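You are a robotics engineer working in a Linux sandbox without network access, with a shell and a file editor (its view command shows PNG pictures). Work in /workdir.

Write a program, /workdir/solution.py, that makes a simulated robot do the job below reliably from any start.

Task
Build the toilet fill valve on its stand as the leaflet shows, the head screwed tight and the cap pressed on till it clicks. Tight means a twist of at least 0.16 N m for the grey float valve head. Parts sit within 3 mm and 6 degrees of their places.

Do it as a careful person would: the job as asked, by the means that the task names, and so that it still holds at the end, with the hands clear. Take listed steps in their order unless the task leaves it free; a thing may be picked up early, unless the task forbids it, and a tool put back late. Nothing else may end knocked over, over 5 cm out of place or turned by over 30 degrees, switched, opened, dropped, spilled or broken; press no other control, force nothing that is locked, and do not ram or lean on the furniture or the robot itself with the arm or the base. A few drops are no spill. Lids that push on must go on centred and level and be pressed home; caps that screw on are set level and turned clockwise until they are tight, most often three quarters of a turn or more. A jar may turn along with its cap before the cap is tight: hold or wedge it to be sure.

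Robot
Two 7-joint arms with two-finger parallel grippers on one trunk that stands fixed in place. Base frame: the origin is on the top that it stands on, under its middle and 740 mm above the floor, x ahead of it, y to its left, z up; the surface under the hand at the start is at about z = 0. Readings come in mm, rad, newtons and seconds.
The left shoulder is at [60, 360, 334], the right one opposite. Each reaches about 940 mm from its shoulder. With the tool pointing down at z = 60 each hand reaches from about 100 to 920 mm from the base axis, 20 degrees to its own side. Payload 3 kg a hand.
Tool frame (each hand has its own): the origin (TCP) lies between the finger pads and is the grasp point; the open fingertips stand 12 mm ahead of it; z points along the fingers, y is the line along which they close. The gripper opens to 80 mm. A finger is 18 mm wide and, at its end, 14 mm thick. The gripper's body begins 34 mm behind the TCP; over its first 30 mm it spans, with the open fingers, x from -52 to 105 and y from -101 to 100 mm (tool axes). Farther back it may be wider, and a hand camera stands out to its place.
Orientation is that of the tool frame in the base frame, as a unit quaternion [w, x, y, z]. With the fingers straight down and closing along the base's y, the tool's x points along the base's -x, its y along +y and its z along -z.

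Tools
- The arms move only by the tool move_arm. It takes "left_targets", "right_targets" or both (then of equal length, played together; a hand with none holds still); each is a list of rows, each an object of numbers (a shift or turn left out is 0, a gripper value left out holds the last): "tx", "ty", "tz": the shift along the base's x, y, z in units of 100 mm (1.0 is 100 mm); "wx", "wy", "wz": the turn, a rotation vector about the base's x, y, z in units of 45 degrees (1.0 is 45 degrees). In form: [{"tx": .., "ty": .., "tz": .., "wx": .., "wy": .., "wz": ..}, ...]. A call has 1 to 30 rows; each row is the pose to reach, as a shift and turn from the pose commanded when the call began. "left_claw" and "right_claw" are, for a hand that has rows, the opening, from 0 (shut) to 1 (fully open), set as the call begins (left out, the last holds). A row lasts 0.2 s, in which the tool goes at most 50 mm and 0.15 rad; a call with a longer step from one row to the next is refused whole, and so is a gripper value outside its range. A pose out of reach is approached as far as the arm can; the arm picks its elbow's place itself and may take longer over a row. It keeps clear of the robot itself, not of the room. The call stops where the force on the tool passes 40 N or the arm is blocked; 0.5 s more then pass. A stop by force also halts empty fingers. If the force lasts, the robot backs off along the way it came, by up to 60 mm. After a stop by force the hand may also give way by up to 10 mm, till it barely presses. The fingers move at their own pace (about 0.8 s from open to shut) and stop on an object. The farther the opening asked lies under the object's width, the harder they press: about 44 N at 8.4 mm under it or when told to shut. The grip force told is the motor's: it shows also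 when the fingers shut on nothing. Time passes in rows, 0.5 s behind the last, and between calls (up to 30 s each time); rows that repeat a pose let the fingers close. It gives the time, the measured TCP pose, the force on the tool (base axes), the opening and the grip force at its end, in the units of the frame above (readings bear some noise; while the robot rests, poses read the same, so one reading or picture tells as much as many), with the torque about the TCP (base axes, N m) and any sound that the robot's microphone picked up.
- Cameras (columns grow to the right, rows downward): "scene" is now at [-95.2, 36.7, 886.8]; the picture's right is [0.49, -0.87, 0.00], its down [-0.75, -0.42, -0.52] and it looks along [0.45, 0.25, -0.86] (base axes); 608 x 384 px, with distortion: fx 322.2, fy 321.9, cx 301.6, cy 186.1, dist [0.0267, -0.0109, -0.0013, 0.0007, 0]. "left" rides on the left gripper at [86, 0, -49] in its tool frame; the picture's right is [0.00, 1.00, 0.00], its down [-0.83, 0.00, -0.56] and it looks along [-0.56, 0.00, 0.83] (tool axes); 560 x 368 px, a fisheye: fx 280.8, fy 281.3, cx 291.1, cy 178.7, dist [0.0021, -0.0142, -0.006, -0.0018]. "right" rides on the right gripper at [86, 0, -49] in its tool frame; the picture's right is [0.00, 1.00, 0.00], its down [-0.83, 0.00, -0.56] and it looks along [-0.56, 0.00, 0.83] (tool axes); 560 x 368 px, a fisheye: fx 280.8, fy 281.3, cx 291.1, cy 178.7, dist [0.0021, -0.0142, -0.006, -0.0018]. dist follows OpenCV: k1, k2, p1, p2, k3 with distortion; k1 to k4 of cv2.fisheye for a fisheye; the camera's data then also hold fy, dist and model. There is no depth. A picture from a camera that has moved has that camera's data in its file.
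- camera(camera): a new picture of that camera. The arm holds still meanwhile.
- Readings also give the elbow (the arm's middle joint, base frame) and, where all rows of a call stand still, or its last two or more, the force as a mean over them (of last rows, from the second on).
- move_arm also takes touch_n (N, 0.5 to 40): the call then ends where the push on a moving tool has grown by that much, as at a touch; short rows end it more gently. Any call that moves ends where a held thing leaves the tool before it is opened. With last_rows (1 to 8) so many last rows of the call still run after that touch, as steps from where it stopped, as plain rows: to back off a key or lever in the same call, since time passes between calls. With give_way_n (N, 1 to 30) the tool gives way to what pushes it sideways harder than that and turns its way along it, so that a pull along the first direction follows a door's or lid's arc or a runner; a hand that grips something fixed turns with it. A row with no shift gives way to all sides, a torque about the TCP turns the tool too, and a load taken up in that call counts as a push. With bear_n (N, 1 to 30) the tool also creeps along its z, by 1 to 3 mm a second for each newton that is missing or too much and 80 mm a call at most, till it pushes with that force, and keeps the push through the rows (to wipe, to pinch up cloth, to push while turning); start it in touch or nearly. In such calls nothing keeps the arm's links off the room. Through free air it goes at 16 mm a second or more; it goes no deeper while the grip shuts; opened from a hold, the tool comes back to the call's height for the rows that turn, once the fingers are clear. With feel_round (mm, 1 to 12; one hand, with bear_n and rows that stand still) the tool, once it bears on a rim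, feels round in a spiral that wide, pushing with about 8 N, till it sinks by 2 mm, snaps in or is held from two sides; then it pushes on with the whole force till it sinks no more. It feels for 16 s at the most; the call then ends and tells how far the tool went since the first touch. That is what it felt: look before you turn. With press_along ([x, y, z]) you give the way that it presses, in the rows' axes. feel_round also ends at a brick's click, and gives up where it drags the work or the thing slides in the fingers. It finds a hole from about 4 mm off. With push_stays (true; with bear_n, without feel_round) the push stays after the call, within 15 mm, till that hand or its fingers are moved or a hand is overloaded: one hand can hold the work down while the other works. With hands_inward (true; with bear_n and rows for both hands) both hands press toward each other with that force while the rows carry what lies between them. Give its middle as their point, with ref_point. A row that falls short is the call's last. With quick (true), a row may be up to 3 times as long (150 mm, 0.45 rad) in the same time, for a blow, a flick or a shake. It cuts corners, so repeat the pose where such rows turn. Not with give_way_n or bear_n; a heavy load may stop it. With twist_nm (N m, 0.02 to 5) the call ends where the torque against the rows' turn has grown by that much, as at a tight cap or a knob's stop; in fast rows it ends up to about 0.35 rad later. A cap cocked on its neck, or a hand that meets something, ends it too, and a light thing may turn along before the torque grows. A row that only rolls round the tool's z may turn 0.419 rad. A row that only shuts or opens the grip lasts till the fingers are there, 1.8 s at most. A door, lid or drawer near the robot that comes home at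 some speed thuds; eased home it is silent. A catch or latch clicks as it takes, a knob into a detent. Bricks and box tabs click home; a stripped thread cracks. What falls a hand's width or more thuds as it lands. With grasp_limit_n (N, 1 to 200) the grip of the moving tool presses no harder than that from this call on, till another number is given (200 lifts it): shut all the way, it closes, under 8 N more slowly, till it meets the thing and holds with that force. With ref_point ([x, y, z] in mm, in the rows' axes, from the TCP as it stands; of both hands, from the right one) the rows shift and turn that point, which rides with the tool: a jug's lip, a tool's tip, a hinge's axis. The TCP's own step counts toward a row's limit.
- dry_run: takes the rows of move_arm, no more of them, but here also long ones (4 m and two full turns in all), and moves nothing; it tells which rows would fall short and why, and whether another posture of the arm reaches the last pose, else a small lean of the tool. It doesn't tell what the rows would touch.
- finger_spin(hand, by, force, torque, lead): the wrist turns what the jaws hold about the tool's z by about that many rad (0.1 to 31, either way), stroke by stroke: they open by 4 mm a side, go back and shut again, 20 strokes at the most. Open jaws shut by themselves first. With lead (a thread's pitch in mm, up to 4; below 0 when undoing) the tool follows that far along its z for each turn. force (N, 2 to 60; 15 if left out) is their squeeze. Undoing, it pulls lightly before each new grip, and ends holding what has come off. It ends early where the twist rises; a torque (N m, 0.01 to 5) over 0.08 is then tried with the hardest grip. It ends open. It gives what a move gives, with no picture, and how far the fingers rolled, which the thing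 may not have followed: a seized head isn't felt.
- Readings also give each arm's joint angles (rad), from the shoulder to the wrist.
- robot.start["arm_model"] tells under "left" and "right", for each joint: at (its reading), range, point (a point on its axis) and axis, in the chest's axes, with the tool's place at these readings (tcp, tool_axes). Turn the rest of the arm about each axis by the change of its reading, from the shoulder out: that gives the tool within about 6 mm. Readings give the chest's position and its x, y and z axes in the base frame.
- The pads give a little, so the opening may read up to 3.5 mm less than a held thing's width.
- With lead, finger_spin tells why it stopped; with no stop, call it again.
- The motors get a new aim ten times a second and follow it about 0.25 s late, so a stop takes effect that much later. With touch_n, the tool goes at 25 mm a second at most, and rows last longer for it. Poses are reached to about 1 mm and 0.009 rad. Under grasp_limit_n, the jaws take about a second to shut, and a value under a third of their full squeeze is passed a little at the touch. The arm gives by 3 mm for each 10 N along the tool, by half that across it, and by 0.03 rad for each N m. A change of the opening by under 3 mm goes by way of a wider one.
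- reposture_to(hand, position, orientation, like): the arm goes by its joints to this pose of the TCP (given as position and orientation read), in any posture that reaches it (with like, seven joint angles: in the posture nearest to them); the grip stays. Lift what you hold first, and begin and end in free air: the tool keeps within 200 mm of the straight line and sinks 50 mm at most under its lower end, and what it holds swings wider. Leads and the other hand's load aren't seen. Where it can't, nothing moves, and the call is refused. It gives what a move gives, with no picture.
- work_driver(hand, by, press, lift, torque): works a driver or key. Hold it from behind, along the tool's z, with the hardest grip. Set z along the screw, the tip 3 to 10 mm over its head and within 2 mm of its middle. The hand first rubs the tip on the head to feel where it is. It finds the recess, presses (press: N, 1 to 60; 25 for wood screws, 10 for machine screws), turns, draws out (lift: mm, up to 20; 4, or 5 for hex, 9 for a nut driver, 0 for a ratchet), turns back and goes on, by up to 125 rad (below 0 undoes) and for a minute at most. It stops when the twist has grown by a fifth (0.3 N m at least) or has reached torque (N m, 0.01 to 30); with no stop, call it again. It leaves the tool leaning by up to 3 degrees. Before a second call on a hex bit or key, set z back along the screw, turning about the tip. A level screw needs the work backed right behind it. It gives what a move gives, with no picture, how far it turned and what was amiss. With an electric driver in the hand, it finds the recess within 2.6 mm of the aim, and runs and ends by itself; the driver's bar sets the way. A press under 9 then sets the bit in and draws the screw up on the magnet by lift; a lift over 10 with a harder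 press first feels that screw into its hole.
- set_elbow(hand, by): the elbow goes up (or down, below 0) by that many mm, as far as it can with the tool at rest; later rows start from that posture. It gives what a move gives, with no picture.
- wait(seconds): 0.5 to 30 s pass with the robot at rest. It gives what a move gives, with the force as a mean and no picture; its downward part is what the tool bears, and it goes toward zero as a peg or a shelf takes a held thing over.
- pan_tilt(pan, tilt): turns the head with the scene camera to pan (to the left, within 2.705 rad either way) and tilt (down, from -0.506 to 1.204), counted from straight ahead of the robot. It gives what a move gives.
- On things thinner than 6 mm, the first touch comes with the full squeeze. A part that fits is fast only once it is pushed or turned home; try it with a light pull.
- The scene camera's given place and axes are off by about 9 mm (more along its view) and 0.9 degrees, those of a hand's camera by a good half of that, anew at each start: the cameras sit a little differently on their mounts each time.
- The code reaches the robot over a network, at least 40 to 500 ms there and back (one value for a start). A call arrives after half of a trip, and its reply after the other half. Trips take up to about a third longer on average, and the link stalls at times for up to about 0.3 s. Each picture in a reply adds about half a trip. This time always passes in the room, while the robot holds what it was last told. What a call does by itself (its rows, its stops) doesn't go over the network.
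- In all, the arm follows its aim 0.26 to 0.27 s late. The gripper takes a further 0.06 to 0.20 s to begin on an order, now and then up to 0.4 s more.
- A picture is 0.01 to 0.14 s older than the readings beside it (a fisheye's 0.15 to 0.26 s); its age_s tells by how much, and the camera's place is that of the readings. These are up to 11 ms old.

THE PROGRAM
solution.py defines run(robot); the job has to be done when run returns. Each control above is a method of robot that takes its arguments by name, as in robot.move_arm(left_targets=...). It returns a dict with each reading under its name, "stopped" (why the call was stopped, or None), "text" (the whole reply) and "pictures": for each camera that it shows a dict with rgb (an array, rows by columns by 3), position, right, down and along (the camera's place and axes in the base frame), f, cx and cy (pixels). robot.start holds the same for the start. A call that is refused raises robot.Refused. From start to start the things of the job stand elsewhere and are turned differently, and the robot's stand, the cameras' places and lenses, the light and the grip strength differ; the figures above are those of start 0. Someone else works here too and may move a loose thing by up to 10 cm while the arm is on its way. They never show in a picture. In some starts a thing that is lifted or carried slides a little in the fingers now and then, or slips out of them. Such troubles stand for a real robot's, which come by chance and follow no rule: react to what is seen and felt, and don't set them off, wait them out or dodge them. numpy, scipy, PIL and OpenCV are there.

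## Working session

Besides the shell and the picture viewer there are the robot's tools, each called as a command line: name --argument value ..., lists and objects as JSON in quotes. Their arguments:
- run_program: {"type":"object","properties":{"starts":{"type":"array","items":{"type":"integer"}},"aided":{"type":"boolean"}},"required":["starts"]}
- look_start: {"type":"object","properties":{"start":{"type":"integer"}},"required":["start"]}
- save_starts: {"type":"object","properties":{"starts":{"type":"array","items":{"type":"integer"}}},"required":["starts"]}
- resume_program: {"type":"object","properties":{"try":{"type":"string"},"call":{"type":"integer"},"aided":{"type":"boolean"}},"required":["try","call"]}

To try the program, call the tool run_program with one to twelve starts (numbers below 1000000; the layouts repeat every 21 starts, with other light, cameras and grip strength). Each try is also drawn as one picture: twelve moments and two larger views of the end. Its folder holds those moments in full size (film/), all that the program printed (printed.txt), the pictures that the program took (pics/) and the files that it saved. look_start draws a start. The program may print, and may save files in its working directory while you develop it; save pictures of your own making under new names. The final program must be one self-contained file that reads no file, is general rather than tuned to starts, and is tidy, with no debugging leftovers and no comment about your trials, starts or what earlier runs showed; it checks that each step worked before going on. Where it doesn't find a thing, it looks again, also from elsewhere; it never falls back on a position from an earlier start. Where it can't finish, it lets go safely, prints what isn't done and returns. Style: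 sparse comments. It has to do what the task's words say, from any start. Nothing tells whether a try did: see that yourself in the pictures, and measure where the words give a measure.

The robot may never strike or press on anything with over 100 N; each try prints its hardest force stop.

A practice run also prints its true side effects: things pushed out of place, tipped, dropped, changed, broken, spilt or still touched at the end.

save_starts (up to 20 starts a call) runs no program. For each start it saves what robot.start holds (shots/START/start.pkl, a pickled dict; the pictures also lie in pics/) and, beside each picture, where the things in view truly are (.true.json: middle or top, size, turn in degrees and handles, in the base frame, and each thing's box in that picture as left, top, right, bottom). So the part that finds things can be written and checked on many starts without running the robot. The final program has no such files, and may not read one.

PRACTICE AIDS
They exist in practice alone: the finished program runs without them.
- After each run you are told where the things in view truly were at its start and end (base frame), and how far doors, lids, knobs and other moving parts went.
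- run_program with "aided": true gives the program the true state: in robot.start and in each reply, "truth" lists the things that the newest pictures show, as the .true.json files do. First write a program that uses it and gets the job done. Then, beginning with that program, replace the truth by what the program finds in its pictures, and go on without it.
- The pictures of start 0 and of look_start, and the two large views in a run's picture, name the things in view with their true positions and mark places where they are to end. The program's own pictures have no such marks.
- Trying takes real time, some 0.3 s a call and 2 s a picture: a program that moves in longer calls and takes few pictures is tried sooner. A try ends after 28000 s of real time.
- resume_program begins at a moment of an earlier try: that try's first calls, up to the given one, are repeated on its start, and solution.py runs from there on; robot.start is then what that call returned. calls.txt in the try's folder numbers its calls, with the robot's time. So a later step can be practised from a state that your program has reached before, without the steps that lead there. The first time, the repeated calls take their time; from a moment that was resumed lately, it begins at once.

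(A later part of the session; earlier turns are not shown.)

```bash
cd /workdir; cat src/20_vision.py
```

```text
# ---------------------------------------------------------------- seeing

BENCH_TINT = np.array([-0.155, -0.125])  # log(red / green), log(blue / green) against grey
CELL = 2.5
GROUND = np.moveaxis(np.mgrid[-60:700:CELL, -160:840:CELL, 0:1][..., 0], 0, 2)


def finger_boxes(gap):
    """Corners of the blocks that make up the two fingers, in the tool frame."""
    blocks = (((-9, 0, -5), (9, 14, 12)), ((-10, 9, -16), (10, 22, -5)), ((-11, 12, -34), (11, 28, -16)))
    return [(box_corners(*b) + [0, gap / 2, 0]) * [1, side, 1] for b in blocks for side in (1, -1)]


class Lens:
    """A hand camera's geometry for one picture. The mount is its offset from the TCP and its skew."""

    def __init__(self, picture, tcp, mount):
        u, _, v = np.linalg.svd(np.array([picture["right"], picture["down"], picture["along"]]).T)
        self.told, self.tcp = u @ v, tcp
        self.focal = np.array([picture["f"], picture["fy"]])
        self.centre = np.array([picture["cx"], picture["cy"]])
        self.bend = np.append(np.array(picture["dist"])[::-1], 1)
        self.remount(mount)

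    def remount(self, mount):
        self.eye = self.tcp + self.told @ mount[:3]
        self.axes = self.told @ turn(np.radians(mount[3:]))

    def project(self, points):
        q = (points - self.eye) @ self.axes
        r = np.hypot(q[..., 0], q[..., 1]) + 1e-9
        angle = np.minimum(np.arctan2(r, q[..., 2]), 1.4)
        scale = angle * np.polyval(self.bend, angle ** 2) / r
        return q[..., :2] * scale[..., None] * self.focal + self.centre


class View(Lens):
    """A hand camera's picture, with maps that tell how well each pixel fits each colour."""

    def __init__(self, picture, tcp, tool, gap, mount, white=None):
        super().__init__(picture, tcp, mount)
        self.tool = tool
        self.rgb = picture["rgb"].astype(np.float32)
        self.clear = self._unblocked(gap)
        logs = np.log(cv2.GaussianBlur(self.rgb, (0, 0), 0.8) + 6)
        tint = logs[..., ::2] - logs[..., 1:2]
        if white is None:
            green = (self.clear > 0) & (tint.max(2) < 0) & (tint.sum(2) < -0.15)
            white = np.median(tint[green], axis=0) - BENCH_TINT if green.any() else np.zeros(2)
        self.white = white
        self.maps = self._colours(*np.moveaxis(tint - white, 2, 0), logs.mean(2))

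    def _unblocked(self, gap):
        rows, columns = np.indices(self.rgb.shape[:2])
        clear = np.uint8(np.hypot(columns - self.centre[0], rows - self.centre[1]) < 0.98 * self.focal[0])
        body = np.array([(x, y, z) for y in np.linspace(-102, 102, 9) for x, z in ((-19, -33), (19, -33), (19, -90))])
        for corners in finger_boxes(gap) + [body[i:i + 6] for i in range(0, 24, 3)]:
            pixels = self.project(self.tcp + corners @ self.tool.T)
            cv2.fillConvexPoly(clear, cv2.convexHull(np.int32(pixels.round())), 0)
        return np.float32(cv2.erode(clear, np.ones((5, 5)), borderValue=0))

    def _colours(self, a, b, light):
        maps = {"yellow": ramp(-b, 0.15, 0.35) * ramp(a, -0.09, 0.0) * ramp(-b - a, 0.05, 0.2),
                "red": ramp(a + b, 0.15, 0.35) * ramp(a, 0.2, 0.4),
                "teal": ramp(b - a, 0.15, 0.3) * ramp(-a, 0.15, 0.3) * ramp(-a - 2 * b, 0, 0.15),
                "blue": ramp(b, 0.05, 0.17) * ramp(a + 2 * b, 0, 0.15)}
        plain = np.clip(1 - sum(maps.values()), 0, 1)
        maps["bench"] = plain * ramp(-a, 0.03, 0.07) * ramp(-a - b, 0.06, 0.14)
        light = light - np.average(light, weights=maps["bench"] * self.clear + 1e-4)
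        lit = maps["bench"] * ramp(light, -0.95, -0.7)
        weight = np.float32(lit * self.clear + 1e-4)
        light = light - cv2.GaussianBlur(weight * light, (0, 0), 25) / cv2.GaussianBlur(weight, (0, 0), 25)
        neutral = (plain - lit) * ramp(np.abs(a), 0.26, 0.18)
        maps["black"] = neutral * ramp(light, -0.1, -0.4)
        maps["grey"] = neutral * ramp(light, 0.75, 0.5)
        maps["white"] = neutral * ramp(light, 0.1, 0.4)
        return {name: np.float32(m) for name, m in maps.items()}

    @staticmethod
    def read(image, pixels, how=cv2.INTER_LINEAR):
        pixels = np.float32(pixels)
        return cv2.remap(image, pixels[..., 0], pixels[..., 1], how)

    def from_above(self, image, height):
        """The image laid out over the bench, as if all in it were at that height."""
        return self.read(image * self.clear, self.project(GROUND + UP * height))

    def fill(self, part, foot, axes):
        """How much more of the part's colour lies just within its outline than just outside."""
        points, normals, outline = part.edges((self.eye - foot) @ axes)
        outline &= np.hypot(*points.T[:2]) > 12
        step = normals[outline] * np.clip(np.linalg.norm(self.eye - foot) / 100, 1.5, 3)
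        pixels = self.project(foot + (points[outline] + np.array([-step, step])) @ axes.T)
        inner, outer = self.read(self.maps[part.outline], pixels)
        clear = self.read(self.clear, pixels).min(0)
        return max((inner - outer) @ clear / max(clear.sum(), 0.3 * len(clear)), 0)

    def find_edges(self, points, normals, outline, colour, reach):
        """For each model edge point: the picture's edge beside it, its normal and its strength."""
        at = self.project(points)
        along = self.project(points + 0.1 * np.cross(unit(points - self.eye), normals)) - at
        across = unit(along[:, ::-1] * [1, -1])
        across *= np.sign((across * (self.project(points + 0.1 * normals) - at)).sum(1))[:, None]
        steps = np.arange(-reach - 2, reach + 2.01, 0.25)
        lines = at[:, None] + across[:, None] * steps[:, None]
        rgb = self.read(self.rgb, lines, cv2.INTER_CUBIC)
        inside = self.read(self.maps[colour], lines)
        sharp = np.linalg.norm(rgb[:, 10:-6] - rgb[:, 6:-10], axis=2) / (rgb.mean((1, 2))[:, None] + 20)
        fall = np.clip(inside[:, :-16] - inside[:, 16:], 0, 1)
        score = sharp * np.where(outline[:, None], 0.15 + fall, 0.3)
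        if reach > 3:
            score = np.minimum(score, 0.1) + 0.3 * fall * outline[:, None]
        steps = steps[8:-8]
        score = score * np.exp(-0.5 * (steps / reach) ** 2)
        i, k = np.arange(len(at)), np.clip(score.argmax(1), 1, len(steps) - 2)
        for _ in range(4):
            k = np.clip(k + (sharp[i, k + 1] > sharp[i, k]) - 1 * (sharp[i, k - 1] > sharp[i, k]), 1, len(steps) - 2)
        left, peak, right = sharp[i, k - 1], sharp[i, k], sharp[i, k + 1]
        offset = steps[k] + 0.125 * np.clip((left - right) / (left - 2 * peak + right - 1e-9), -1, 1)
        strength = ramp(peak, 0.02, 0.12) * (peak >= np.maximum(left, right))
        return at + across * offset[:, None], across, strength * np.where(outline, 0.4 + 0.6 * fall[i, k], 0.4)


def align(start, spread, views, place, edges, reaches):
    """Fits parameters so that the model's edges fall on those in the views.

    place(x) gives the model's origin and axes; edges(eye) lists its edges by colour.
    Returns the parameters and the share of the edges that the pictures bear out.
    """
    start = np.array(start, float)
    x = start.copy()
    for reach in reaches:
        origin, axes = place(x)
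        matches = []
        for view in views:
            for colour, (points, normals, outline) in edges((view.eye - origin) @ axes):
                keep = view.read(view.clear, view.project(origin + points @ axes.T)[None])[0] > 0.5
                if keep.sum() > 3:
                    found = view.find_edges(origin + points[keep] @ axes.T, normals[keep] @ axes.T,
                                            outline[keep], colour, reach)
                    matches.append((view, points[keep], *found, np.where(outline[keep], 1, 0.4)))
        if not matches:
            return x, 0.0

        def misses(y):
            o, a = place(y)
            return np.concatenate([((v.project(o + p @ a.T) - at) * n).sum(1) for v, p, at, n, *_ in matches])

        strength = np.concatenate([m[4] for m in matches])
        soft = max(reach / 4, 0.5)

        def costs(y):
            m = misses(y) / soft
            return np.append(np.sign(m) * np.sqrt(strength * np.log1p(m * m)), (y - start) / spread)

        x = least_squares(costs, x, x_scale=spread, max_nfev=8, ftol=1e-4).x
    return x, (strength * np.exp(-misses(x) ** 2)).sum() / sum(m[5].sum() for m in matches)


def stand_edges(eye, mounted):
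    """Edges of the stand's two plates and stem that the eye sees past the mounted parts."""
    groups = []
    for colour, (*half, foot, top) in (("blue", BASE_PLATE), ("white", WHITE_PLATE)):
        points, normals = [], []
        for i, side in ((0, 1), (0, -1), (1, 1), (1, -1)):
            out, run = np.eye(3)[i] * side, np.eye(3)[1 - i]
            line = out * half[i] + np.linspace(-0.9, 0.9, 24)[:, None] * run * half[1 - i]
            points.append(line + UP * (foot if eye @ out > half[i] else top))
            n = unit(np.cross(run, points[-1] - eye))
            normals.append(n * np.sign(n @ out)[:, None])
        points = np.vstack(points)
        groups.append((colour, (points, np.vstack(normals), np.isinf(STEM.depth(eye, points)))))
    groups = [(c, (p[seen], n[seen], seen[seen])) for c, (p, n, seen) in groups]
    points, normals, outline = STEM.edges(eye)
    upper = (points[:, 2] > 50) & (outline | (np.hypot(*points.T[:2]) < 6))
    groups.append(("grey", (points[upper], normals[upper], outline[upper])))
    for part in mounted:
        foot = UP * part.seat
        groups = [(c, tuple(v[np.isinf(part.depth(eye - foot, e[0] - foot))] for v in e)) for c, e in groups]
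    if HEAD in mounted:
        points, normals, outline = HEAD.edges(eye - UP * HEAD.seat)
        top = (points[:, 2] > 29) & (mounted[-1] is HEAD or np.hypot(*points.T[:2]) > 14.5)
        groups.append(("grey", (points[top] + UP * HEAD.seat, normals[top], outline[top])))
    return [g for g in groups if len(g[1][0])]


def calibrate(views, mount, stand, mounted):
    """Fits the camera's mount and the stand's (x, y, yaw) together. Returns them and the fit."""
    def place(x):
        for view in views:
            view.remount(x[:6])
        return np.append(x[6:8], 0), frame(x[8], 0)

    x, fit = align(np.r_[mount, stand], np.array([5, 5, 5, 0.6, 0.6, 0.6, 10, 10, 5]), views, place,
                   lambda eye: stand_edges(eye, mounted), (16, 12, 8, 5, 3, 2, 2))
    place(x)
    return x[:6], x[6:], fit


def window_mean(image, window):
    return cv2.filter2D(image, -1, np.float32(window / window.sum()), borderType=cv2.BORDER_CONSTANT)


def find_stand(view):
    """The stand's rough (x, y, yaw), or None."""
    blue, white, bench = (view.from_above(view.maps[c], 5) for c in ("blue", "white", "bench"))
    offsets = np.moveaxis(np.mgrid[-95:96:CELL, -95:96:CELL], 0, 2)
    best = (0.35, None)
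    for yaw in range(-90, 90, 6):
        u, v = np.moveaxis(np.abs(offsets @ frame(yaw, 0)[:2, :2]), 2, 0)
        beyond = np.maximum(u - BASE_PLATE[0], v - BASE_PLATE[1])
        score = (window_mean(blue, (beyond < -2) & (v > WHITE_PLATE[1] + 2))
                 * window_mean(white, (u < WHITE_PLATE[0]) & (v < WHITE_PLATE[1]) & (np.hypot(u, v) > 24))
                 * window_mean(bench, (beyond > 3) & (beyond < 12))).clip(0) ** 0.5
        if score.max() > best[0]:
            best = score.max(), np.append(GROUND.reshape(-1, 3)[score.argmax(), :2], yaw)
    return best[1]


def likely_spots(view, part, taken, plate):
    """Places where a patch of the part's colour and size lies on the bench, each with a score."""
    maps = view.maps
    colour = maps["grey"] * (1 - 0.6 * maps["black"]) if part is HEAD else maps[part.colour]
    height = 0.6 * part.height * (part is not DIAPHRAGM)
    colour, bench = view.from_above(colour, height), np.maximum(view.from_above(maps["bench"], height), plate)
    distance = np.hypot(*np.mgrid[-50:51:CELL, -50:51:CELL]) - part.radius
    around = (distance > 6) & (distance < 16)
    score = ((window_mean(colour, distance < 0) - window_mean(colour, around))
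             * ramp(window_mean(bench, around), 0.15, 0.55))
    score[view.from_above(taken, height) > 0.5] = 0
    spots = []
    while score.max() > 0.2 and len(spots) < 3:
        spots.append((GROUND.reshape(-1, 3)[score.argmax(), :2], score.max()))
        score[np.linalg.norm(GROUND[..., :2] - spots[-1][0], axis=2) < 30] = 0
    return spots


def silhouette(view, shapes):
    """Marks the pixels that these (shape, foot, axes) cover."""
    mask = np.zeros(view.clear.shape, np.float32)
    around = np.array([heading(a) for a in range(0, 360, 20)])
    for shape, foot, axes in shapes:
        rings = shape.profile[:, None, :1] * around + shape.profile[:, None, 1:] * UP
        for pair in zip(rings, rings[1:]):
            pixels = view.project(foot + np.vstack(pair) @ axes.T)
            cv2.fillConvexPoly(mask, cv2.convexHull(np.int32(pixels.round())), 1)
    return mask


def fit_part(part, views, start, spread, place, slack, screens=()):
    """Fits a part that is within about slack mm of the start. Screens are (shape, foot) that may hide it.

    Returns the parameters and a score.
    """
    foot, axes = place(start)

    def edges(eye):
        points, normals, outline = part.edges(eye)
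        seen = np.ones(len(points), bool)
        for shape, origin in screens:
            shift = foot - origin
            seen &= (shape.depth(shift + axes @ eye, shift + points @ axes.T)
                     > np.linalg.norm(points - eye, axis=1) - 1)
        return [(part.outline, (points[seen], normals[seen], outline[seen]))] if seen.any() else []

    pixels = slack * views[0].focal[0] / np.linalg.norm(views[0].eye - foot)
    return align(start, np.array(spread), views, place, edges, np.maximum(pixels * np.array([1, 0.6, 0.3, 0.1]), 2))
```

```bash
cd /workdir; cat src/30_hand.py src/40_bench.py
```

```text
# ---------------------------------------------------------------- moving

def line(start, end, step=35.0, swing=7.0):
    """Evenly spaced poses after start, up to end."""
    change = np.subtract(end, start)
    count = int(np.ceil(max(np.linalg.norm(change[:3]) / step, np.linalg.norm(change[3:]) / swing, 1)))
    return [start + change * (i + 1) / count for i in range(count)]


def backed(pose, distance):
    """The pose drawn back along the fingers."""
    return pose - np.r_[tool_axes(*pose[3:])[:, 2] * distance, 0, 0]


def raised(pose, height):
    return np.r_[pose[:2], max(pose[2], height), pose[3:]]


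class Hand:
    """An arm with its gripper and camera."""

    def __init__(self, robot, side):
        self.robot, self.side = robot, side
        self.base = np.array(robot.start["arm_model"][side]["point"][0]) * FLAT
        self.sense = np.sign(self.base[1])
        self.snapped = False
        self.hold = None
        self.way_out = []
        self.aim, self.failed_aims = None, []
        self.posture = list(robot.start[side + "_joint angles"])
        self.note(robot.start)
        picture = robot.start["pictures"][side]
        told = np.array([picture["right"], picture["down"], picture["along"]])
        self.mount = np.r_[told @ (picture["position"] - self.tcp), 0, 0, 0]
        self.white = None
        self.calibrated = False

    def note(self, reply):
        self.tcp, self.torque, self.gap, quaternion = (
            np.array(reply[f"{self.side}_{name}"], float)
            for name in ("position", "wrist_torque", "finger_gap", "orientation"))
        self.axes = Rotation.from_quat(np.roll(quaternion, -1)).as_matrix()
        yaw = self.wrist_yaw(self.tcp, bearing(self.axes[:, 1]) - 90)
        self.pose = np.r_[self.tcp, yaw, np.degrees(np.arctan2(self.axes[:, 2] @ heading(yaw), -self.axes[2, 2]))]
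        self.stopped = reply["stopped"]
        heard = " ".join(row for row in reply["text"].splitlines() if row.startswith("heard"))
        if "snap" in heard or "pop" in heard:
            self.snapped = heard.rfind("snap") > heard.rfind("pop")

    def facing(self, point):
        return bearing(point[:2] - self.base[:2])

    def wrist_yaw(self, point, yaw):
        """The same yaw, counted as the wrist joint's range needs it at that point."""
        middle = self.facing(point) - 45 * self.sense
        return middle + wrap(yaw - middle)

    def arc(self, end):
        """Poses from here to the end, round the arm's base."""
        ends = [np.r_[np.linalg.norm(p[:2] - self.base[:2]), self.facing(p), p[2:]] for p in (self.pose, end)]
        change = ends[1] - ends[0]
        length = np.linalg.norm([change[0], np.radians(change[1]) * max(ends[0][0], ends[1][0]), change[2]])
        count = int(np.ceil(max(length / 35, np.linalg.norm(change[3:]) / 7, 1)))
        steps = (ends[0] + change * (i + 1) / count for i in range(count))
        return [np.r_[(self.base + heading(s[1]) * s[0])[:2], s[2:]] for s in steps]

    def rows(self, poses):
        rows, last = [], np.zeros(3)
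        for pose in poses:
            spin = Rotation.from_matrix(tool_axes(*pose[3:]) @ self.axes.T).as_rotvec()
            if np.linalg.norm(spin - last) > np.pi:
                spin *= 1 - 2 * np.pi / np.linalg.norm(spin)
            last = spin
            row = np.r_[(pose[:3] - self.tcp) / 100, spin / (np.pi / 4)]
            rows.append(dict(zip(("tx", "ty", "tz", "wx", "wy", "wz"), row.round(5).tolist())))
        return rows

    def wrist(self, pose):
        """About where the middle of the wrist is at that pose."""
        along, inward = tool_axes(*pose[3:])[:, 2], (self.base - pose[:3]) * FLAT
        return pose[:3] - 210 * along + 88 * unit(inward - along * (inward @ along))

    def cramp(self, poses):
        """By how much the wrist comes nearer to the shoulder than it can without a swing of the elbow."""
        return max(215 - min(np.linalg.norm(self.wrist(pose) - self.base - 334 * UP) for pose in poses), 0)

    def has_failed(self, pose):
        return any(np.all(np.abs(pose - aim) < [10, 10, 10, 20, 4]) for aim in self.failed_aims)

    def might_reach(self, pose):
        """A quick test that the wrist is neither folded against the shoulder nor turned too far."""
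        behind = backed(pose, 200)
        return (np.linalg.norm(behind[:2] - self.base[:2]) > 235
                and abs(pose[3] - self.facing(pose) + 45 * self.sense) <= 150)

    def reaches(self, poses):
        some = [poses[i] for i in np.unique(np.linspace(0, len(poses) - 1, 30).round().astype(int))]
        return "fall short" not in self.robot.dry_run(**{self.side + "_targets": self.rows(some)})["text"]

    def command(self, rows, gap=None, **options):
        """Plays the rows, and tells whether they ran without a stop."""
        if gap is not None:
            options[self.side + "_claw"] = float(np.clip(gap / 80, 0, 1))
        self.note(self.robot.move_arm(**{self.side + "_targets": rows}, **options))
        if self.hold and ("left the tool" in (self.stopped or "") or self.gap < 3):
            raise Slipped(f"the {self.hold.part.name} slipped out of the fingers")
        return not self.stopped

    def follow(self, poses, gap=None, **options):
        for i in range(0, len(poses), 24):
            stretch = poses[i:i + 24]
            if not self.command(self.rows(stretch), gap, **options) or np.linalg.norm(self.tcp - stretch[-1][:3]) > 15:
                raise Trouble(f"the {self.side} arm stopped on its way ({self.stopped or 'out of reach'})")

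    def go(self, pose, gap=None, within=4.0):
        """Goes straight to the pose, and corrects till it is that near."""
        for _ in range(4):
            self.follow(line(self.pose, pose), gap)
            if np.linalg.norm(self.tcp - pose[:3]) < within:
                return

    def travel(self, pose, gap=None):
        self.follow(self.arc(np.array(pose, float)), gap)

    def reposture(self, pose):
        """Goes to the pose by the joints, into a posture like the one that the arm began in."""
        quaternion = np.roll(Rotation.from_matrix(tool_axes(*pose[3:])).as_quat(), 1)
        self.note(self.robot.reposture_to(hand=self.side, position=pose[:3].tolist(),
                                          orientation=quaternion.tolist(), like=self.posture))

    def feel(self, pose, step, force):
        """Goes to the pose, or till it touches with that force. Tells whether it touched."""
        step = max(step, np.linalg.norm(pose[:3] - self.tcp) / 29)
        return not self.command(self.rows(line(self.pose, pose, step)), touch_n=force)

    def lower(self, depth, step, force):
        return self.feel(self.pose - [0, 0, depth, 0, 0], step, force)

    def spin(self, angle, **options):
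        """Turns clockwise on the spot, and tells whether it got all the way."""
        steps = np.linspace(0, angle, int(np.ceil(angle / 10)) + 1)[1:]
        return self.command([{"wz": float(-s / 45)} for s in steps], **options)

    def stay(self, rows, gap=None, **options):
        self.command([{"tz": 0.0}] * rows, gap, **options)

    def bear(self, force, rows, **options):
        """Creeps down until it pushes with that force."""
        self.stay(rows, bear_n=force, press_along=[0, 0, -1], **options)

    def grip(self):
        self.stay(1, gap=0, grasp_limit_n=200)
        self.stay(2)

    def release(self):
        self.hold = None
        self.stay(4, gap=self.gap + 14)

    def withdraw(self, height):
        """Goes up to that height, by the way it came down."""
        poses = [pose for pose in self.way_out if pose[2] > self.pose[2] + 1] or [self.pose]
        self.follow(line(self.pose, poses[0]) + poses[1:] + line(poses[-1], raised(poses[-1], height)))
        self.way_out = []

    def twist(self):
        """The torque against a clockwise turn, as a mean of several readings."""
        readings = []
        for _ in range(4):
            self.stay(1)
            readings.append(self.torque[2])
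        return np.mean(readings)

    def raise_elbow(self):
        self.note(self.robot.set_elbow(hand=self.side, by=300))

    def look(self):
        picture = self.robot.camera(camera=self.side)["pictures"][self.side]
        view = View(picture, self.tcp, self.axes, self.gap, self.mount, self.white)
        self.white = view.white
        return view


# ---------------------------------------------------------------- what stands where

HAND_BLOCKS = (((-19, -102, -100), (19, 102, -34)), ((-53, -15, -80), (-19, 15, -45)),
               ((74, -15, -80), (95, 15, -47)), ((95, -15, -80), (110, 15, -60)),
               ((19, -15, -100), (80, 15, -66)), ((-30, -95, -160), (30, 95, -110)))


def fill_box(corners, spacing):
    spans = zip(corners.min(0), corners.max(0))
    return np.array(np.meshgrid(*(np.linspace(a, b, int((b - a) / spacing) + 2) for a, b in spans))).reshape(3, -1).T


BODY_POINTS = np.vstack([fill_box(np.array(block), 13) for block in HAND_BLOCKS]
                        + [48 * heading(a) - UP * h for a in range(0, 360, 15) for h in range(100, 290, 13)])
BALL = unit(fill_box(np.array([[-1, -1, -1], [1, 1, 1]]), 0.4))


def hand_points(gap):
    """Points that fill the hand, in the tool frame."""
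    return np.vstack([BODY_POINTS] + [fill_box(corners, 6) for corners in finger_boxes(gap)])


class Place:
    """Where a loose part rests."""

    def __init__(self, part, x, y, yaw, tilt, floor):
        self.spot, self.tilt, self.floor = np.array([x, y]), tilt, floor
        self.yaw = yaw if tilt % 180 else 0
        self.foot, self.axes = part.lying(x, y, yaw, tilt)
        self.foot[2] += floor
        self.fit = self.fill = 0.0

    def near(self, other, distance):
        return other is not None and np.linalg.norm(other.spot - self.spot) < distance


class Bench:
    """The stand with the parts on it, the loose parts, and the room between them."""

    def __init__(self, bases):
        self.stand = None  # x, y, yaw
        self.mounted = []
        self.loose = {}
        self.disturbed = set()  # parts that may no longer stand upright
        self.seen_free = np.any([np.linalg.norm(GROUND - base, axis=2) < 150 for base in bases], axis=0)
        self.inside = None

    @property
    def stem(self):
        return np.append(self.stand[:2], 0)

    @property
    def top(self):
        return max([STEM.height] + [part.seat + part.height for part in self.mounted])

    def stack(self):
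        return [(STEM, self.stem)] + [(part, self.stem + UP * part.seat) for part in self.mounted]

    def beyond_plate(self, points, plate):
        local = np.abs((points[..., :2] - self.stand[:2]) @ frame(self.stand[2], 0)[:2, :2])
        return (local - plate[:2]).max(-1)

    def refit(self, part, views, spot, yaw, tilt, slack):
        """The part's place as the views show it, within about slack mm of the spot."""
        floor = WHITE_PLATE[3] * (self.beyond_plate(spot, WHITE_PLATE) < 0)

        def place(x):
            found = Place(part, *x, tilt, floor)
            return found.foot, found.axes

        x, fit = fit_part(part, views, [*spot, yaw], [slack, slack, 20], place, slack, self.stack())
        found = Place(part, *x, tilt, floor)
        found.fit, found.fill = fit, np.mean([view.fill(part, *place(x)) for view in views])
        return found

    def resting(self, part, views, spot, tilts):
        """The part's best fit near the spot for each of these tilts."""
        places = []
        for tilt in tilts:
            yaws = range(0, 360, 30) if tilt % 180 else (0,)
            best = max((self.refit(part, views, spot, yaw, tilt, 7) for yaw in yaws), key=lambda place: place.fit)
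            places.append(self.refit(part, views, best.spot, best.yaw, tilt, 3))
        return places

    def search(self, view, part, taken):
        """The likeliest place of the part in the view, or None."""
        disturbed = part in self.disturbed
        on_plate = disturbed & (self.beyond_plate(GROUND, BASE_PLATE) < 0)
        places = [(place.fit * place.fill * score, place) for spot, score in likely_spots(view, part, taken, on_plate)
                  for place in self.resting(part, [view], spot, part.rests if disturbed else (0,))]
        score, place = max(places, key=lambda p: p[0], default=(0, None))
        return place if score > 0.08 else None

    def survey(self, view, parts):
        """Notes the free bench and the loose parts that the view shows. Returns the parts found."""
        shapes = [(shape, foot, np.eye(3)) for shape, foot in self.stack()]
        found = []
        for part in sorted(parts, key=lambda p: p is HEAD):
            place = self.search(view, part, silhouette(view, shapes))
            if part in self.loose and part not in self.disturbed and not self.loose[part].near(place, 6):
                self.disturbed.add(part)
                place = self.search(view, part, silhouette(view, shapes))
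            if place:
                self.loose[part] = place
                shapes.append((part, place.foot, place.axes))
                found.append(part)
        known = cv2.dilate(silhouette(view, shapes), np.ones((9, 9)))
        self.seen_free |= view.from_above(np.maximum(view.maps["bench"], known), 0) > 0.35
        self.seen_free |= self.beyond_plate(GROUND, BASE_PLATE) < 12
        blocked = cv2.morphologyEx(np.uint8(~self.seen_free), cv2.MORPH_OPEN, np.ones((7, 7)))
        blocked = cv2.morphologyEx(blocked, cv2.MORPH_CLOSE, np.ones((15, 15)))
        self.inside = CELL * (cv2.distanceTransform(blocked, cv2.DIST_L2, 5)
                              - cv2.distanceTransform(1 - blocked, cv2.DIST_L2, 5))
        return found

    def clearance(self, points, skip=None):
        """The least distance from the points to anything but the bench top and the skipped part.

        What is not seen to be bench counts as a steep hill, which covers the leaning leaflets.
        """
        cells = np.int32(((points[:, :2] - GROUND[0, 0, :2]) / CELL).round()).clip(0, np.array(GROUND.shape[:2]) - 1)
        hill = np.minimum(2.2 * (self.inside[tuple(cells.T)] + 3), 280)
        gaps = [(points[:, 2] - hill) / 2.4, np.maximum(self.beyond_plate(points, BASE_PLATE), points[:, 2] - 5)]
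        posts = [(self.stem, r, z) for r, z in STEM.profile[[1, 3, 6]] + [[0, 0], [0, 0], [1.4, 0]]]
        posts += [(self.stem, part.radius, part.seat + part.height) for part in self.mounted]
        for part, place in self.loose.items():
            if part is not skip:
                upright = place.tilt % 180 == 0
                reach = np.hypot(part.radius, part.height / 2)
                posts.append((place.spot, part.radius if upright else reach, part.height if upright else 2 * reach))
        for centre, radius, top in posts:
            gaps.append(np.maximum(np.linalg.norm(points[:, :2] - centre[:2], axis=1) - radius, points[:, 2] - top))
        return np.min(gaps)

    def neighbours(self, part):
        """The other loose parts that may be in the way of this one, the nearest first."""
        place = self.loose[part]
        others = [other for other in self.loose if other is not part and place.near(self.loose[other], 130)]
        return sorted(others, key=lambda other: np.linalg.norm(self.loose[other].spot - place.spot))

    def free_spots(self, base):
        """Clear places on the bench within easy reach of the arm at that base, the roomiest first."""
        spots = [base + heading(angle) * reach for angle in range(-70, 51, 10) for reach in (300, 330)]
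        around = np.array([heading(angle) * 25 + UP * 10 for angle in range(0, 360, 45)])
        room = [min(self.clearance(spot + around), np.linalg.norm(spot - self.stem) - 80) for spot in spots]
        return [spots[i] for i in np.argsort(room)[::-1] if room[i] > 10]

    def room(self, hand, poses, points, skip=None):
        """The least clearance of the hand's points and of its wrist along the poses."""
        least = np.inf
        for pose in poses[::-1]:
            placed = np.vstack([pose[:3] + points @ tool_axes(*pose[3:]).T, hand.wrist(pose) + 60 * BALL])
            least = min(least, self.clearance(placed, skip))
            if least < 0:
                break
        return least
```

```bash
cd /workdir; cat src/50_job.py
```

```text
# ---------------------------------------------------------------- gripping

PITCHES = (-58, -53, -47, -40, -32, -24, -16, -8, 0, 12, 24, 33)
PITCH_RANGE = (-55, 33)  # within which the hand's body clears the bench
SLIDES = ((0, 0, 0), (0, 5, 0), (0, 10, 0), (0, 15, 0), (0, 20, 0), (5, 3, 0), (-5, 3, 0), (0, 0, 15), (0, 0, -15))


def tip_drop(pitch):
    """How far the fingertips reach below the TCP."""
    return 12 * np.cos(np.radians(pitch)) + 9 * abs(np.sin(np.radians(pitch)))


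def lowest_height(pitch):
    """The least height of the TCP at which the hand clears what is under it."""
    return max(tip_drop(pitch), -(BODY_POINTS @ tool_axes(0, pitch)[2]).min()) + 2


class Hold:
    """How a part sits in the fingers: the TCP in the part's axes, and the pitch that puts it upright.

    Without a tilt the hold is a rough one, good only for setting the part down elsewhere as it lay.
    """

    def __init__(self, part, place, pose, tilt):
        self.part, self.rough, self.ready = part, tilt is None, tilt == 0
        if self.rough:
            self.values = np.array([0, pose[2] - place.floor, pose[4]])
            self.skew, self.tilt = place.yaw - pose[3], place.tilt
            across, along = np.abs(heading(self.skew)[:2]) if place.tilt % 180 else (1, 0)
            self.width = 2 * part.radius * across + part.height * along
        else:
            ahead, _, above = (pose[:3] - place.foot) @ frame(pose[3], tilt)
            self.values = np.array([ahead, above, pose[4] + tilt])
            self.skew, self.tilt = 0, self.values[2] - np.clip(self.values[2], *PITCH_RANGE)
            self.width = 2 * part.radius if tilt else part.width
        self.bias = None  # of the camera's idea of the values

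    def pose(self, foot, yaw, tilt=0):
        ahead, above, lean = self.values
        return np.r_[foot + frame(yaw, tilt) @ [ahead, 0, above], yaw, lean - tilt]

    def place(self, hand, values=None):
        ahead, above, lean = self.values if values is None else values
        axes = hand.axes @ tool_axes(0, lean).T
        return hand.tcp - axes @ [ahead, 0, above], axes

    def setting_down(self, spot, yaw):
        """The hand's pose that sets the part down there, and how the part will then rest."""
        if self.rough:
            return self.pose(spot, yaw), Place(self.part, *spot[:2], yaw + self.skew, self.tilt, 0)
        pose = self.pose(self.part.lying(*spot[:2], yaw, self.tilt)[0], yaw, self.tilt)
        return raised(pose, lowest_height(pose[4])), Place(self.part, *spot[:2], yaw, 90 * round(self.tilt / 90), 0)

    def measure(self, hand):
        """The values as the camera sees them, and the share of the part's edges that bear them out."""
        view, best = hand.look(), (self.values, 0.0)
        for slide in SLIDES:
            x = self.values + slide
            for _ in range(2):
                x, fit = fit_part(self.part, [view], x, [3, 3, 6], lambda x: self.place(hand, x), 3)
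            if fit > best[1] + 0.03:
                best = x, fit
            if fit > 0.5:
                break
        log('in hand', best[0] - self.values, best[1], hand.gap, true_hold(hand, self))  #DBG
        return best

    def review(self, hand):
        """Makes up for a slide in the fingers, if the camera shows one."""
        values, fit = self.measure(hand)
        if fit < 0.33:
            return
        if self.bias is None:
            self.bias = np.clip(values - self.values, -2.5, 2.5)
        if np.any(np.abs(values - self.bias - self.values) > [1, 2.2, 2.5]):
            log('SLID', values - self.bias - self.values)  #DBG
            self.values = values - self.bias


def grasps(hand, part, place):
    """Ways to take the part, as (pose, tilt of the part against the hand's yaw, or None for a rough hold)."""
    middle = place.foot + place.axes[:, 2] * part.waist
    if place.tilt % 180:
        turns = [(place.yaw, place.tilt), (place.yaw + 180, -place.tilt)]
    else:
        yaws = hand.facing(middle) + np.arange(0, 360, 15)
        turns = [(yaw, tilt) for yaw in yaws for tilt in {place.tilt, -place.tilt}]
    outline = np.array([(side * r, 0, z - part.waist) for r, z in part.profile for side in (1, -1)])
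    for pitch in PITCHES:
        lowest = place.floor + lowest_height(pitch)
        for yaw, tilt in turns:
            yaw = hand.wrist_yaw(middle, yaw)
            if not tilt:
                yield raised(np.r_[place.foot + UP * (part.tips + tip_drop(pitch)), yaw, pitch], lowest), 0
                continue
            if lowest < middle[2] + 7:
                lean = pitch + tilt
                depth = -(outline @ tool_axes(0, lean)[:, 2]).min()
                turns_up = abs(lean - np.clip(lean, *PITCH_RANGE)) <= max(25, abs(tilt) - 80)
                for skew in (0, 20, -20) if tilt % 180 else (0,):
                    pose = backed(np.r_[middle, yaw + skew, pitch], max(depth - 27, 0))
                    yield raised(pose, lowest), tilt if turns_up and not skew else None
            if tilt % 180 and part is not DIAPHRAGM:
                top = max(place.floor + 2 * part.radius - 6, lowest)
                for skew in (90, 70, 110):
                    yield np.r_[place.spot, top, hand.wrist_yaw(middle, yaw + skew), pitch], None


# ---------------------------------------------------------------- the job

LOOKOUTS = ((370, 350, 320, 0, -25), (340, 130, 330, -30, -25), (330, 560, 330, 40, -25), (330, 330, 280, -5, -42))
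RESTS = {"left": (345, 640, 380, 45, 0), "right": (380, -250, 380, 0, 0)}
PECKS = [np.zeros(3)] + [heading(angle) * r for r in (1.1, 2.2) for angle in (0, 180, 60, 240, 120, 300)]
TIGHT = 0.3  # N m, a good margin over what is asked


class Job:
    def __init__(self, robot):
        self.left, self.right = Hand(robot, "left"), Hand(robot, "right")
        self.bench = Bench([self.left.base, self.right.base])
        self.troubles = (Trouble, robot.Refused)
        self.unfastened = {HEAD, CAP}
        self.missed = {}  # where a look from close by did not bear a part out

    @property
    def safe_height(self):
        return self.bench.top + 60

    def park(self, hand):
        rest, hand.aim = np.array(RESTS[hand.side], float), None
        with suppress(Trouble):
            hand.go(raised(hand.pose, 300))
        if hand.reaches(hand.arc(rest)):
            hand.travel(rest, gap=80)
        else:
            log('reposture', hand.side, hand.pose)  #DBG
            hand.reposture(rest)

    # ---- looking

    def find_stand(self):
        hand = self.left
        for lookout in LOOKOUTS:
            hand.travel(lookout, gap=80)
            view = hand.look()
            self.bench.stand = find_stand(view)
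            if self.bench.stand is not None and self.calibrate(hand, [view]):
                return
        raise Trouble("the stand was not found")

    def calibrate(self, hand, views):
        """Looks at the stand from all round to learn how the hand's camera sits."""
        bench = self.bench
        hand.travel([*bench.stand[:2], 320, hand.facing(bench.stem) + 60 * hand.sense, 0])
        for swing, pitch, height in ((98, 0, 75), (18, -25, 125), (-72, 0, 75), (8, 0, 35)):
            yaw = hand.facing(bench.stem) + swing * hand.sense
            hand.travel([*bench.stand[:2], bench.top + height, yaw, pitch])
            views.append(hand.look())
        hand.withdraw(self.safe_height)
        mount, stand, fit = calibrate(views, hand.mount, bench.stand, bench.mounted)
        log('calibrate', hand.side, mount - hand.mount, stand, fit)  #DBG
        if fit > 0.4:
            hand.mount, hand.calibrated = mount, True
            if hand is self.left:
                bench.stand = stand
        return hand.calibrated

    def locate(self, part, first):
        """Looks over the bench, from one lookout after the other, till the part is found."""
        hand, bench = self.left, self.bench
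        waiting = [p for p in PARTS if p not in bench.mounted]
        for i in range(len(LOOKOUTS)):
            hand.travel(LOOKOUTS[(first + i) % len(LOOKOUTS)], gap=80)
            hand.raise_elbow()
            found = bench.survey(hand.look(), waiting)
            log('survey', *[(p.name[-4:], bench.loose[p].spot.round().tolist(), bench.loose[p].tilt, round(float(bench.loose[p].fit * bench.loose[p].fill), 2)) for p in found])  #DBG
            if part in found:
                return
        raise Trouble(f"the {part.name} was not found")

    def confirm(self, part, seen, within):
        """Takes over a part's place as seen from close by. If that is unclear twice, the survey's holds."""
        place = self.bench.loose[part]
        log('near', seen.spot, seen.yaw, seen.tilt, seen.fit, seen.fill, truth_of(part))  #DBG
        if seen.fit > 0.28 and seen.fill > 0.12 and place.near(seen, within):
            self.bench.loose[part] = seen
        elif not place.near(self.missed.get(part), 8):
            self.missed[part] = place
            self.bench.disturbed.add(part)
            raise Trouble(f"the {part.name} is no longer where it was seen")

    def examine(self, part):
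        """Looks at a part from two sides close by, to tell how it lies."""
        hand, spot, views = self.left, self.bench.loose[part].spot, []
        for side in (-45, 45):
            swings = sorted(range(side - 90, side + 91, 30), key=lambda swing: abs(swing - 1.2 * side))
            poses = [np.r_[spot, height, hand.facing(spot) + swing, pitch]
                     for pitch in (12, 0, -16, -32, -47) for height in (35, 85) for swing in swings]
            if self.approach(hand, [(pose, 64) for pose in poses], part) is not None:
                views.append(hand.look())
                hand.withdraw(self.safe_height)
        if views:
            places = self.bench.resting(part, views, spot, part.rests)
            log('examine', len(views), *[(p.tilt, round(float(p.fit), 2)) for p in places])  #DBG
            self.confirm(part, max(places, key=lambda place: place.fit), 15)

    def inspect(self, part):
        """How far the part on the stand is from its seat: sideways, in height and in tilt. None if it is not there."""
        hand, bench = self.left, self.bench
        seat = bench.stem + UP * part.seat
        height = max(bench.top, part.seat + part.height + 6) + 30
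        hand.go(raised(hand.pose, height), gap=80)
        views = []
        for swing in sorted((80, -80), key=lambda s: abs(hand.facing(seat) + s - hand.pose[3])):
            hand.travel(np.r_[seat[:2], height, hand.facing(seat) + swing, 0])
            views.append(hand.look())
        hand.withdraw(height + 30)

        def place(x):
            return seat + x[:3], turn(np.radians([x[3], x[4], 0]))

        fits = [fit_part(part, views, [0, 0, lift, 0, 0], [2, 2, 5, 8, 8], place, 5, bench.stack()) for lift in (0, 6)]
        x, fit = max(fits, key=lambda f: f[1])
        fill = np.mean([view.fill(part, *place(x)) for view in views])
        log('inspect', part.name, x, fit, fill, truth_of(part))  #DBG
        return np.array([np.hypot(*x[:2]), abs(x[2]), np.hypot(*x[3:])]) if fit > 0.3 and fill > 0.2 else None

    # ---- taking and putting down

    def way_in(self, hand, pose):
        """The poses from the safe height down to this one, the last stretch along the fingers."""
        reach = np.linalg.norm(pose[:2] - hand.base[:2])
        corner = backed(pose, np.clip(290 - reach, 50, 130) if pose[4] else 50)
        gate = raised(corner, self.safe_height)
        return [gate] + line(gate, corner, 25) + line(corner, backed(pose, 45), 25) + line(backed(pose, 45), pose, 16)

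    def roomy(self, hand, ways, part):
        """Those of the (pose, width) that have room on the way in, as (index, opening), the safest first."""
        for failed in (False, True):
            rest = [i for i, (pose, _) in enumerate(ways) if hand.might_reach(pose) and hand.has_failed(pose) == failed]
            for play, margin in ((16, 7), (10, 2.5)):
                for i in list(rest):
                    pose, width = ways[i]
                    if self.bench.room(hand, self.way_in(hand, pose), hand_points(width + play), part) >= margin:
                        rest.remove(i)
                        yield i, width + play

    def approach(self, hand, ways, part):
        """Goes to just before the first of these (pose, width) that has room and is within reach.

        Returns its index, or None.
        """
        for i, opening in self.roomy(hand, ways, part):
            pose = ways[i][0]
            descent = self.way_in(hand, pose)
            route = hand.arc(descent[0])
            beyond = pose + np.r_[7 * unit((self.left.base - pose[:3]) * FLAT), 0, 0]
            if self.bench.room(hand, route, hand_points(opening)) > 5 and hand.reaches(route + descent + [beyond]):
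                log('plan', hand.side, pose, opening, hand.cramp(descent))  #DBG
                hand.aim = pose
                hand.follow(route, gap=None if hand.hold else opening)
                hand.way_out = descent[::-1]
                hand.follow(descent[1:-3])
                return i
        return None

    def ranked_grasps(self, hand, part):
        """The ways to take the part as (pose, width), the easiest first, and the tilts that go with them."""
        place = self.bench.loose[part]
        easy_yaw, easy_pitch = self.left.facing(place.spot), 0
        if hand is self.right:
            easy_yaw, easy_pitch = easy_yaw + 180, 24
        ways = []
        for pose, tilt in grasps(hand, part, place):
            hold = Hold(part, place, pose, tilt)
            askew = place.tilt % 180 and abs(wrap(4 * hold.skew)) > 1
            effort = (abs(pose[4] - easy_pitch) / 8 + abs(wrap(pose[3] - easy_yaw)) / 60
                      + hand.cramp(self.way_in(hand, pose)) / 12
                      + (100 + 100 * askew if hold.rough else abs(hold.tilt) / 4))
            ways.append((effort, (pose, hold.width), tilt))
        ways.sort(key=lambda way: way[0])
        return [way[1] for way in ways], [way[2] for way in ways]

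    def pick(self, hand, part):
        """Takes the part and lifts it. Tells whether the hand had a way to get at it."""
        bench, place = self.bench, self.bench.loose[part]
        ways, tilts = self.ranked_grasps(hand, part)
        chosen = self.approach(hand, ways, part)
        if chosen is None:
            return False
        view, seen = hand.look(), place
        for slack in (6, 3):
            seen = bench.refit(part, [view], seen.spot, seen.yaw, seen.tilt, slack)
        self.confirm(part, seen, 7)
        seen = bench.loose[part]
        pose = ways[chosen][0] + np.r_[seen.spot - place.spot, 0, wrap(seen.yaw - place.yaw), 0]
        hand.go(backed(pose, 25), within=1.5)
        if not hand.feel(backed(pose, 5), 5, 4):
            hand.feel(pose, 1.5, 4)
        if np.linalg.norm(hand.tcp - pose[:3]) > 4:
            bench.disturbed.add(part)
            raise Trouble(f"the fingers met something on their way to the {part.name}")
        hand.grip()
        log('grip', hand.gap, hand.force, hand.tcp - pose[:3], tilts[chosen])  #DBG
        hold = Hold(part, seen, hand.pose, tilts[chosen])
        if abs(hand.gap - hold.width) > 4:
            bench.disturbed.add(part)
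            hold = Hold(part, seen, hand.pose, None)
        if hand.gap < 3:
            raise Trouble(f"the fingers shut beside the {part.name}")
        hand.hold = hold
        del bench.loose[part]
        if hold.ready and hand is self.left:
            hold.review(hand)
        hand.follow([hand.pose + [0, 0, 6, 0, 0]])
        hand.withdraw(self.safe_height)
        return True

    def within_grasp(self, part, place):
        """Whether the left hand would have room to take the part from there, and not just roughly."""
        points = hand_points(2 * part.radius + 16)
        return any(tilt is not None and self.left.might_reach(pose) and self.bench.room(self.left, [pose], points) > 10
                   for pose, tilt in grasps(self.left, part, place))

    def put_down(self, hand):
        """Sets the held part on a free spot, as nearly upright as the hand can."""
        hold, bench = hand.hold, self.bench
        ways = [hold.setting_down(spot, hand.wrist_yaw(spot, hand.facing(spot) + swing))
                for spot in bench.free_spots(self.left.base)[:6] for swing in sorted(range(-180, 180, 45), key=abs)]
        ways = [(pose, place) for pose, place in ways if place.tilt == 0 or self.within_grasp(hold.part, place)]
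        chosen = self.approach(hand, [(pose, hold.width) for pose, _ in ways], None)
        if chosen is None:
            raise Trouble(f"there is no room to put the {hold.part.name} down")
        pose, place = ways[chosen]
        hand.go(pose + [0, 0, 25, 0, 0], within=1.5)
        hand.feel(pose, 2, 4)
        log('put down', hand.tcp - pose[:3], bool(hand.stopped))  #DBG
        hand.release()
        bench.loose[hold.part] = place
        hand.withdraw(self.safe_height)

    def fetch(self, part):
        """Takes the part, with the right hand if the left cannot. Returns the hand that has it, or None."""
        if part in self.bench.disturbed:
            self.examine(part)
        if self.pick(self.left, part):
            return self.left
        if next(self.roomy(self.right, self.ranked_grasps(self.right, part)[0], part), None):
            self.park(self.left)
            if not self.right.calibrated:
                self.calibrate(self.right, [])
            if self.pick(self.right, part):
                return self.right
            self.park(self.right)
        return None

    def take(self, part):
        """Tells whether the left hand has the part upright. If not, it or a part in its way was set elsewhere."""
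        for wanted in [part] + self.bench.neighbours(part):
            hand = self.fetch(wanted)
            if hand is self.left and wanted is part and hand.hold.ready:
                return True
            if hand:
                self.put_down(hand)
                if hand is self.right:
                    self.park(hand)
                return False
        raise Trouble(f"the {part.name} is out of reach")

    def recover(self, trouble):
        """Empties both hands and brings them clear."""
        print(f"Trouble: {trouble}.")
        log('recover', self.left.tcp, self.right.tcp)  #DBG
        for hand in sorted((self.left, self.right), key=lambda hand: hand.tcp[2]):
            if hand.hold:
                self.bench.disturbed.add(hand.hold.part)
            if hand.aim is not None and not isinstance(trouble, Slipped):
                hand.failed_aims.append(hand.aim)
            with suppress(*self.troubles):
                if hand.hold and not isinstance(trouble, Slipped):
                    self.unload(hand)
            with suppress(*self.troubles):
                hand.release()
                hand.withdraw(self.safe_height)
            with suppress(*self.troubles):
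                self.park(hand)

    def unload(self, hand):
        """Puts the held part on a free spot or, failing that, on whatever is under it."""
        try:
            hand.withdraw(self.safe_height)
            self.put_down(hand)
        except self.troubles as trouble:
            if hand.hold and not isinstance(trouble, Slipped):
                hand.lower(hand.tcp[2] - 15, 5, 5)

    # ---- fitting

    def carry(self, hold):
        """Brings the part over the stem."""
        hand, bench, part = self.left, self.bench, hold.part
        points = hand_points(part.width)
        yaws = hand.facing(bench.stem) + np.array([15, 45, -15, -45, 75, -75, 100, -105, -135, -165])
        gates = [raised(hold.pose(bench.stem + UP * (bench.top + 45), yaw), self.safe_height) for yaw in yaws]
        for gate in sorted(gates, key=hand.has_failed):
            low = raised(hold.pose(bench.stem + UP * part.seat, gate[3]), STEM.height - 28)
            route = hand.arc(gate)
            if (bench.room(hand, route, points) > 5 and bench.room(hand, [low], BODY_POINTS) > 2
                    and hand.reaches(route + line(gate, low))):
                hand.aim = gate
                hand.follow(route)
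                return
        raise Trouble(f"the {part.name} cannot be brought over the stem")

    def enter(self, hold):
        """Lowers the part past the rim that guides it, trying round about if it catches."""
        hand, part, stem = self.left, hold.part, self.bench.stem
        gate, slides = hand.pose, part in (RING, FLOAT)

        def caught():
            return hold.place(hand)[0][2] > part.rim - 3.5 and not (part is CAP and hand.snapped)

        for shift in PECKS if slides else PECKS[:3]:
            hand.go(raised(hand.pose, gate[2]))
            hold.review(hand)
            above = hold.pose(stem + shift + UP * (part.rim + 4), gate[3])
            hand.go(above + [0, 0, 24, 0, 0], within=1.5)
            touched = hand.feel(above, 4, 6)
            if not touched:
                hand.go(above, within=0.5)
                touched = hand.lower(16, 1.5, 14 if slides else 6)
            log('touched', hold.place(hand)[0] - stem, hand.force, touched)  #DBG
            if touched and caught() and not slides:
                hand.bear(10, 5, feel_round=4)
                log('felt', hold.place(hand)[0] - stem, hand.force)  #DBG
            if not caught():
                return
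        raise Trouble(f"the {part.name} does not go on")

    def set_on(self, hold):
        """Puts the held part on the valve and lets go of it."""
        hand = self.left
        self.carry(hold)
        self.enter(hold)
        if hold.part in (RING, FLOAT):
            hand.lower(hand.tcp[2] - STEM.height + 28, 5, 14)
        elif hold.part is CAP:
            hand.bear(20, 10)
            if hand.snapped:
                self.unfastened.discard(CAP)
        log('set on', hold.place(hand)[0] - self.bench.stem, hand.force)  #DBG
        hand.release()

    def screw_head(self):
        """Turns the head clockwise, stroke by stroke, till it is tight."""
        hand = self.left
        start = np.r_[self.bench.stem + UP * (HEAD.seat + 28), hand.facing(self.bench.stem) + 80, 0]
        for _ in range(12):
            hand.go(raised(start, hand.tcp[2]), gap=HEAD.width + 14)
            hand.go(start, within=0.6)
            hand.grip()
            if abs(hand.gap - HEAD.width) > 4:
                raise Trouble("the valve head is not on the stem")
            while HEAD in self.unfastened and hand.pose[3] > start[3] - 150:
                if not hand.spin(hand.pose[3] - start[3] + 160, bear_n=3, twist_nm=0.1):
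                    self.tighten()
                log('stroke', hand.pose, hand.force, hand.torque, hand.gap)  #DBG
            hand.release()
            if HEAD not in self.unfastened:
                return
        raise Trouble("the valve head does not come tight")

    def tighten(self):
        hand = self.left
        for _ in range(8):
            twist = hand.twist()
            log('twist', hand.pose, hand.force, twist)  #DBG
            if twist > TIGHT:
                self.unfastened.discard(HEAD)
                return
            hand.spin(np.clip((TIGHT - twist) * 30, 3, 7))

    def press(self, part, force):
        """Presses on the part's top with the shut fingers."""
        hand, stem = self.left, self.bench.stem
        above = np.r_[stem + UP * (part.seat + part.height + 32), hand.facing(stem), 0]
        hand.travel(raised(above, hand.tcp[2]), gap=2)
        hand.go(above, within=1)
        hand.lower(21, 2, 4)
        hand.bear(force, 10)
        log('pressed', hand.tcp, hand.force)  #DBG
        hand.go(above)
        self.unfastened.discard(part)

    def fit(self, part):
        """Fits the part, going by what the camera shows on the valve after each step."""
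        bench, failures = self.bench, 0
        for step in range(24):
            try:
                off = self.inspect(part) if step and part not in bench.loose else None
                if off is None:
                    if step and part not in bench.loose:
                        bench.disturbed.add(part)
                    self.locate(part, failures // 3)
                    if self.take(part):
                        self.set_on(self.left.hold)
                elif all(off < [3, 3, 6]) and part not in self.unfastened:
                    bench.mounted.append(part)
                    return
                elif part is HEAD and part in self.unfastened:
                    self.screw_head()
                elif part in (DIAPHRAGM, CAP):
                    self.press(part, 28 if part is CAP else 6)
            except self.troubles as trouble:
                failures += 1
                self.recover(trouble)
        raise Trouble(f"the {part.name} could not be fitted")

    def build(self):
        try:
            self.park(self.right)
            self.find_stand()
            for part in PARTS:
                self.fit(part)
        except self.troubles as trouble:
            print(f"Giving up: {trouble}.")
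        with suppress(*self.troubles):
            self.park(self.left)
        missing = [part.name for part in PARTS if part not in self.bench.mounted]
        print("Not fitted: " + ", ".join(missing) + "." if missing else "The fill valve is built.")


def run(robot):
    Job(robot).build()
```

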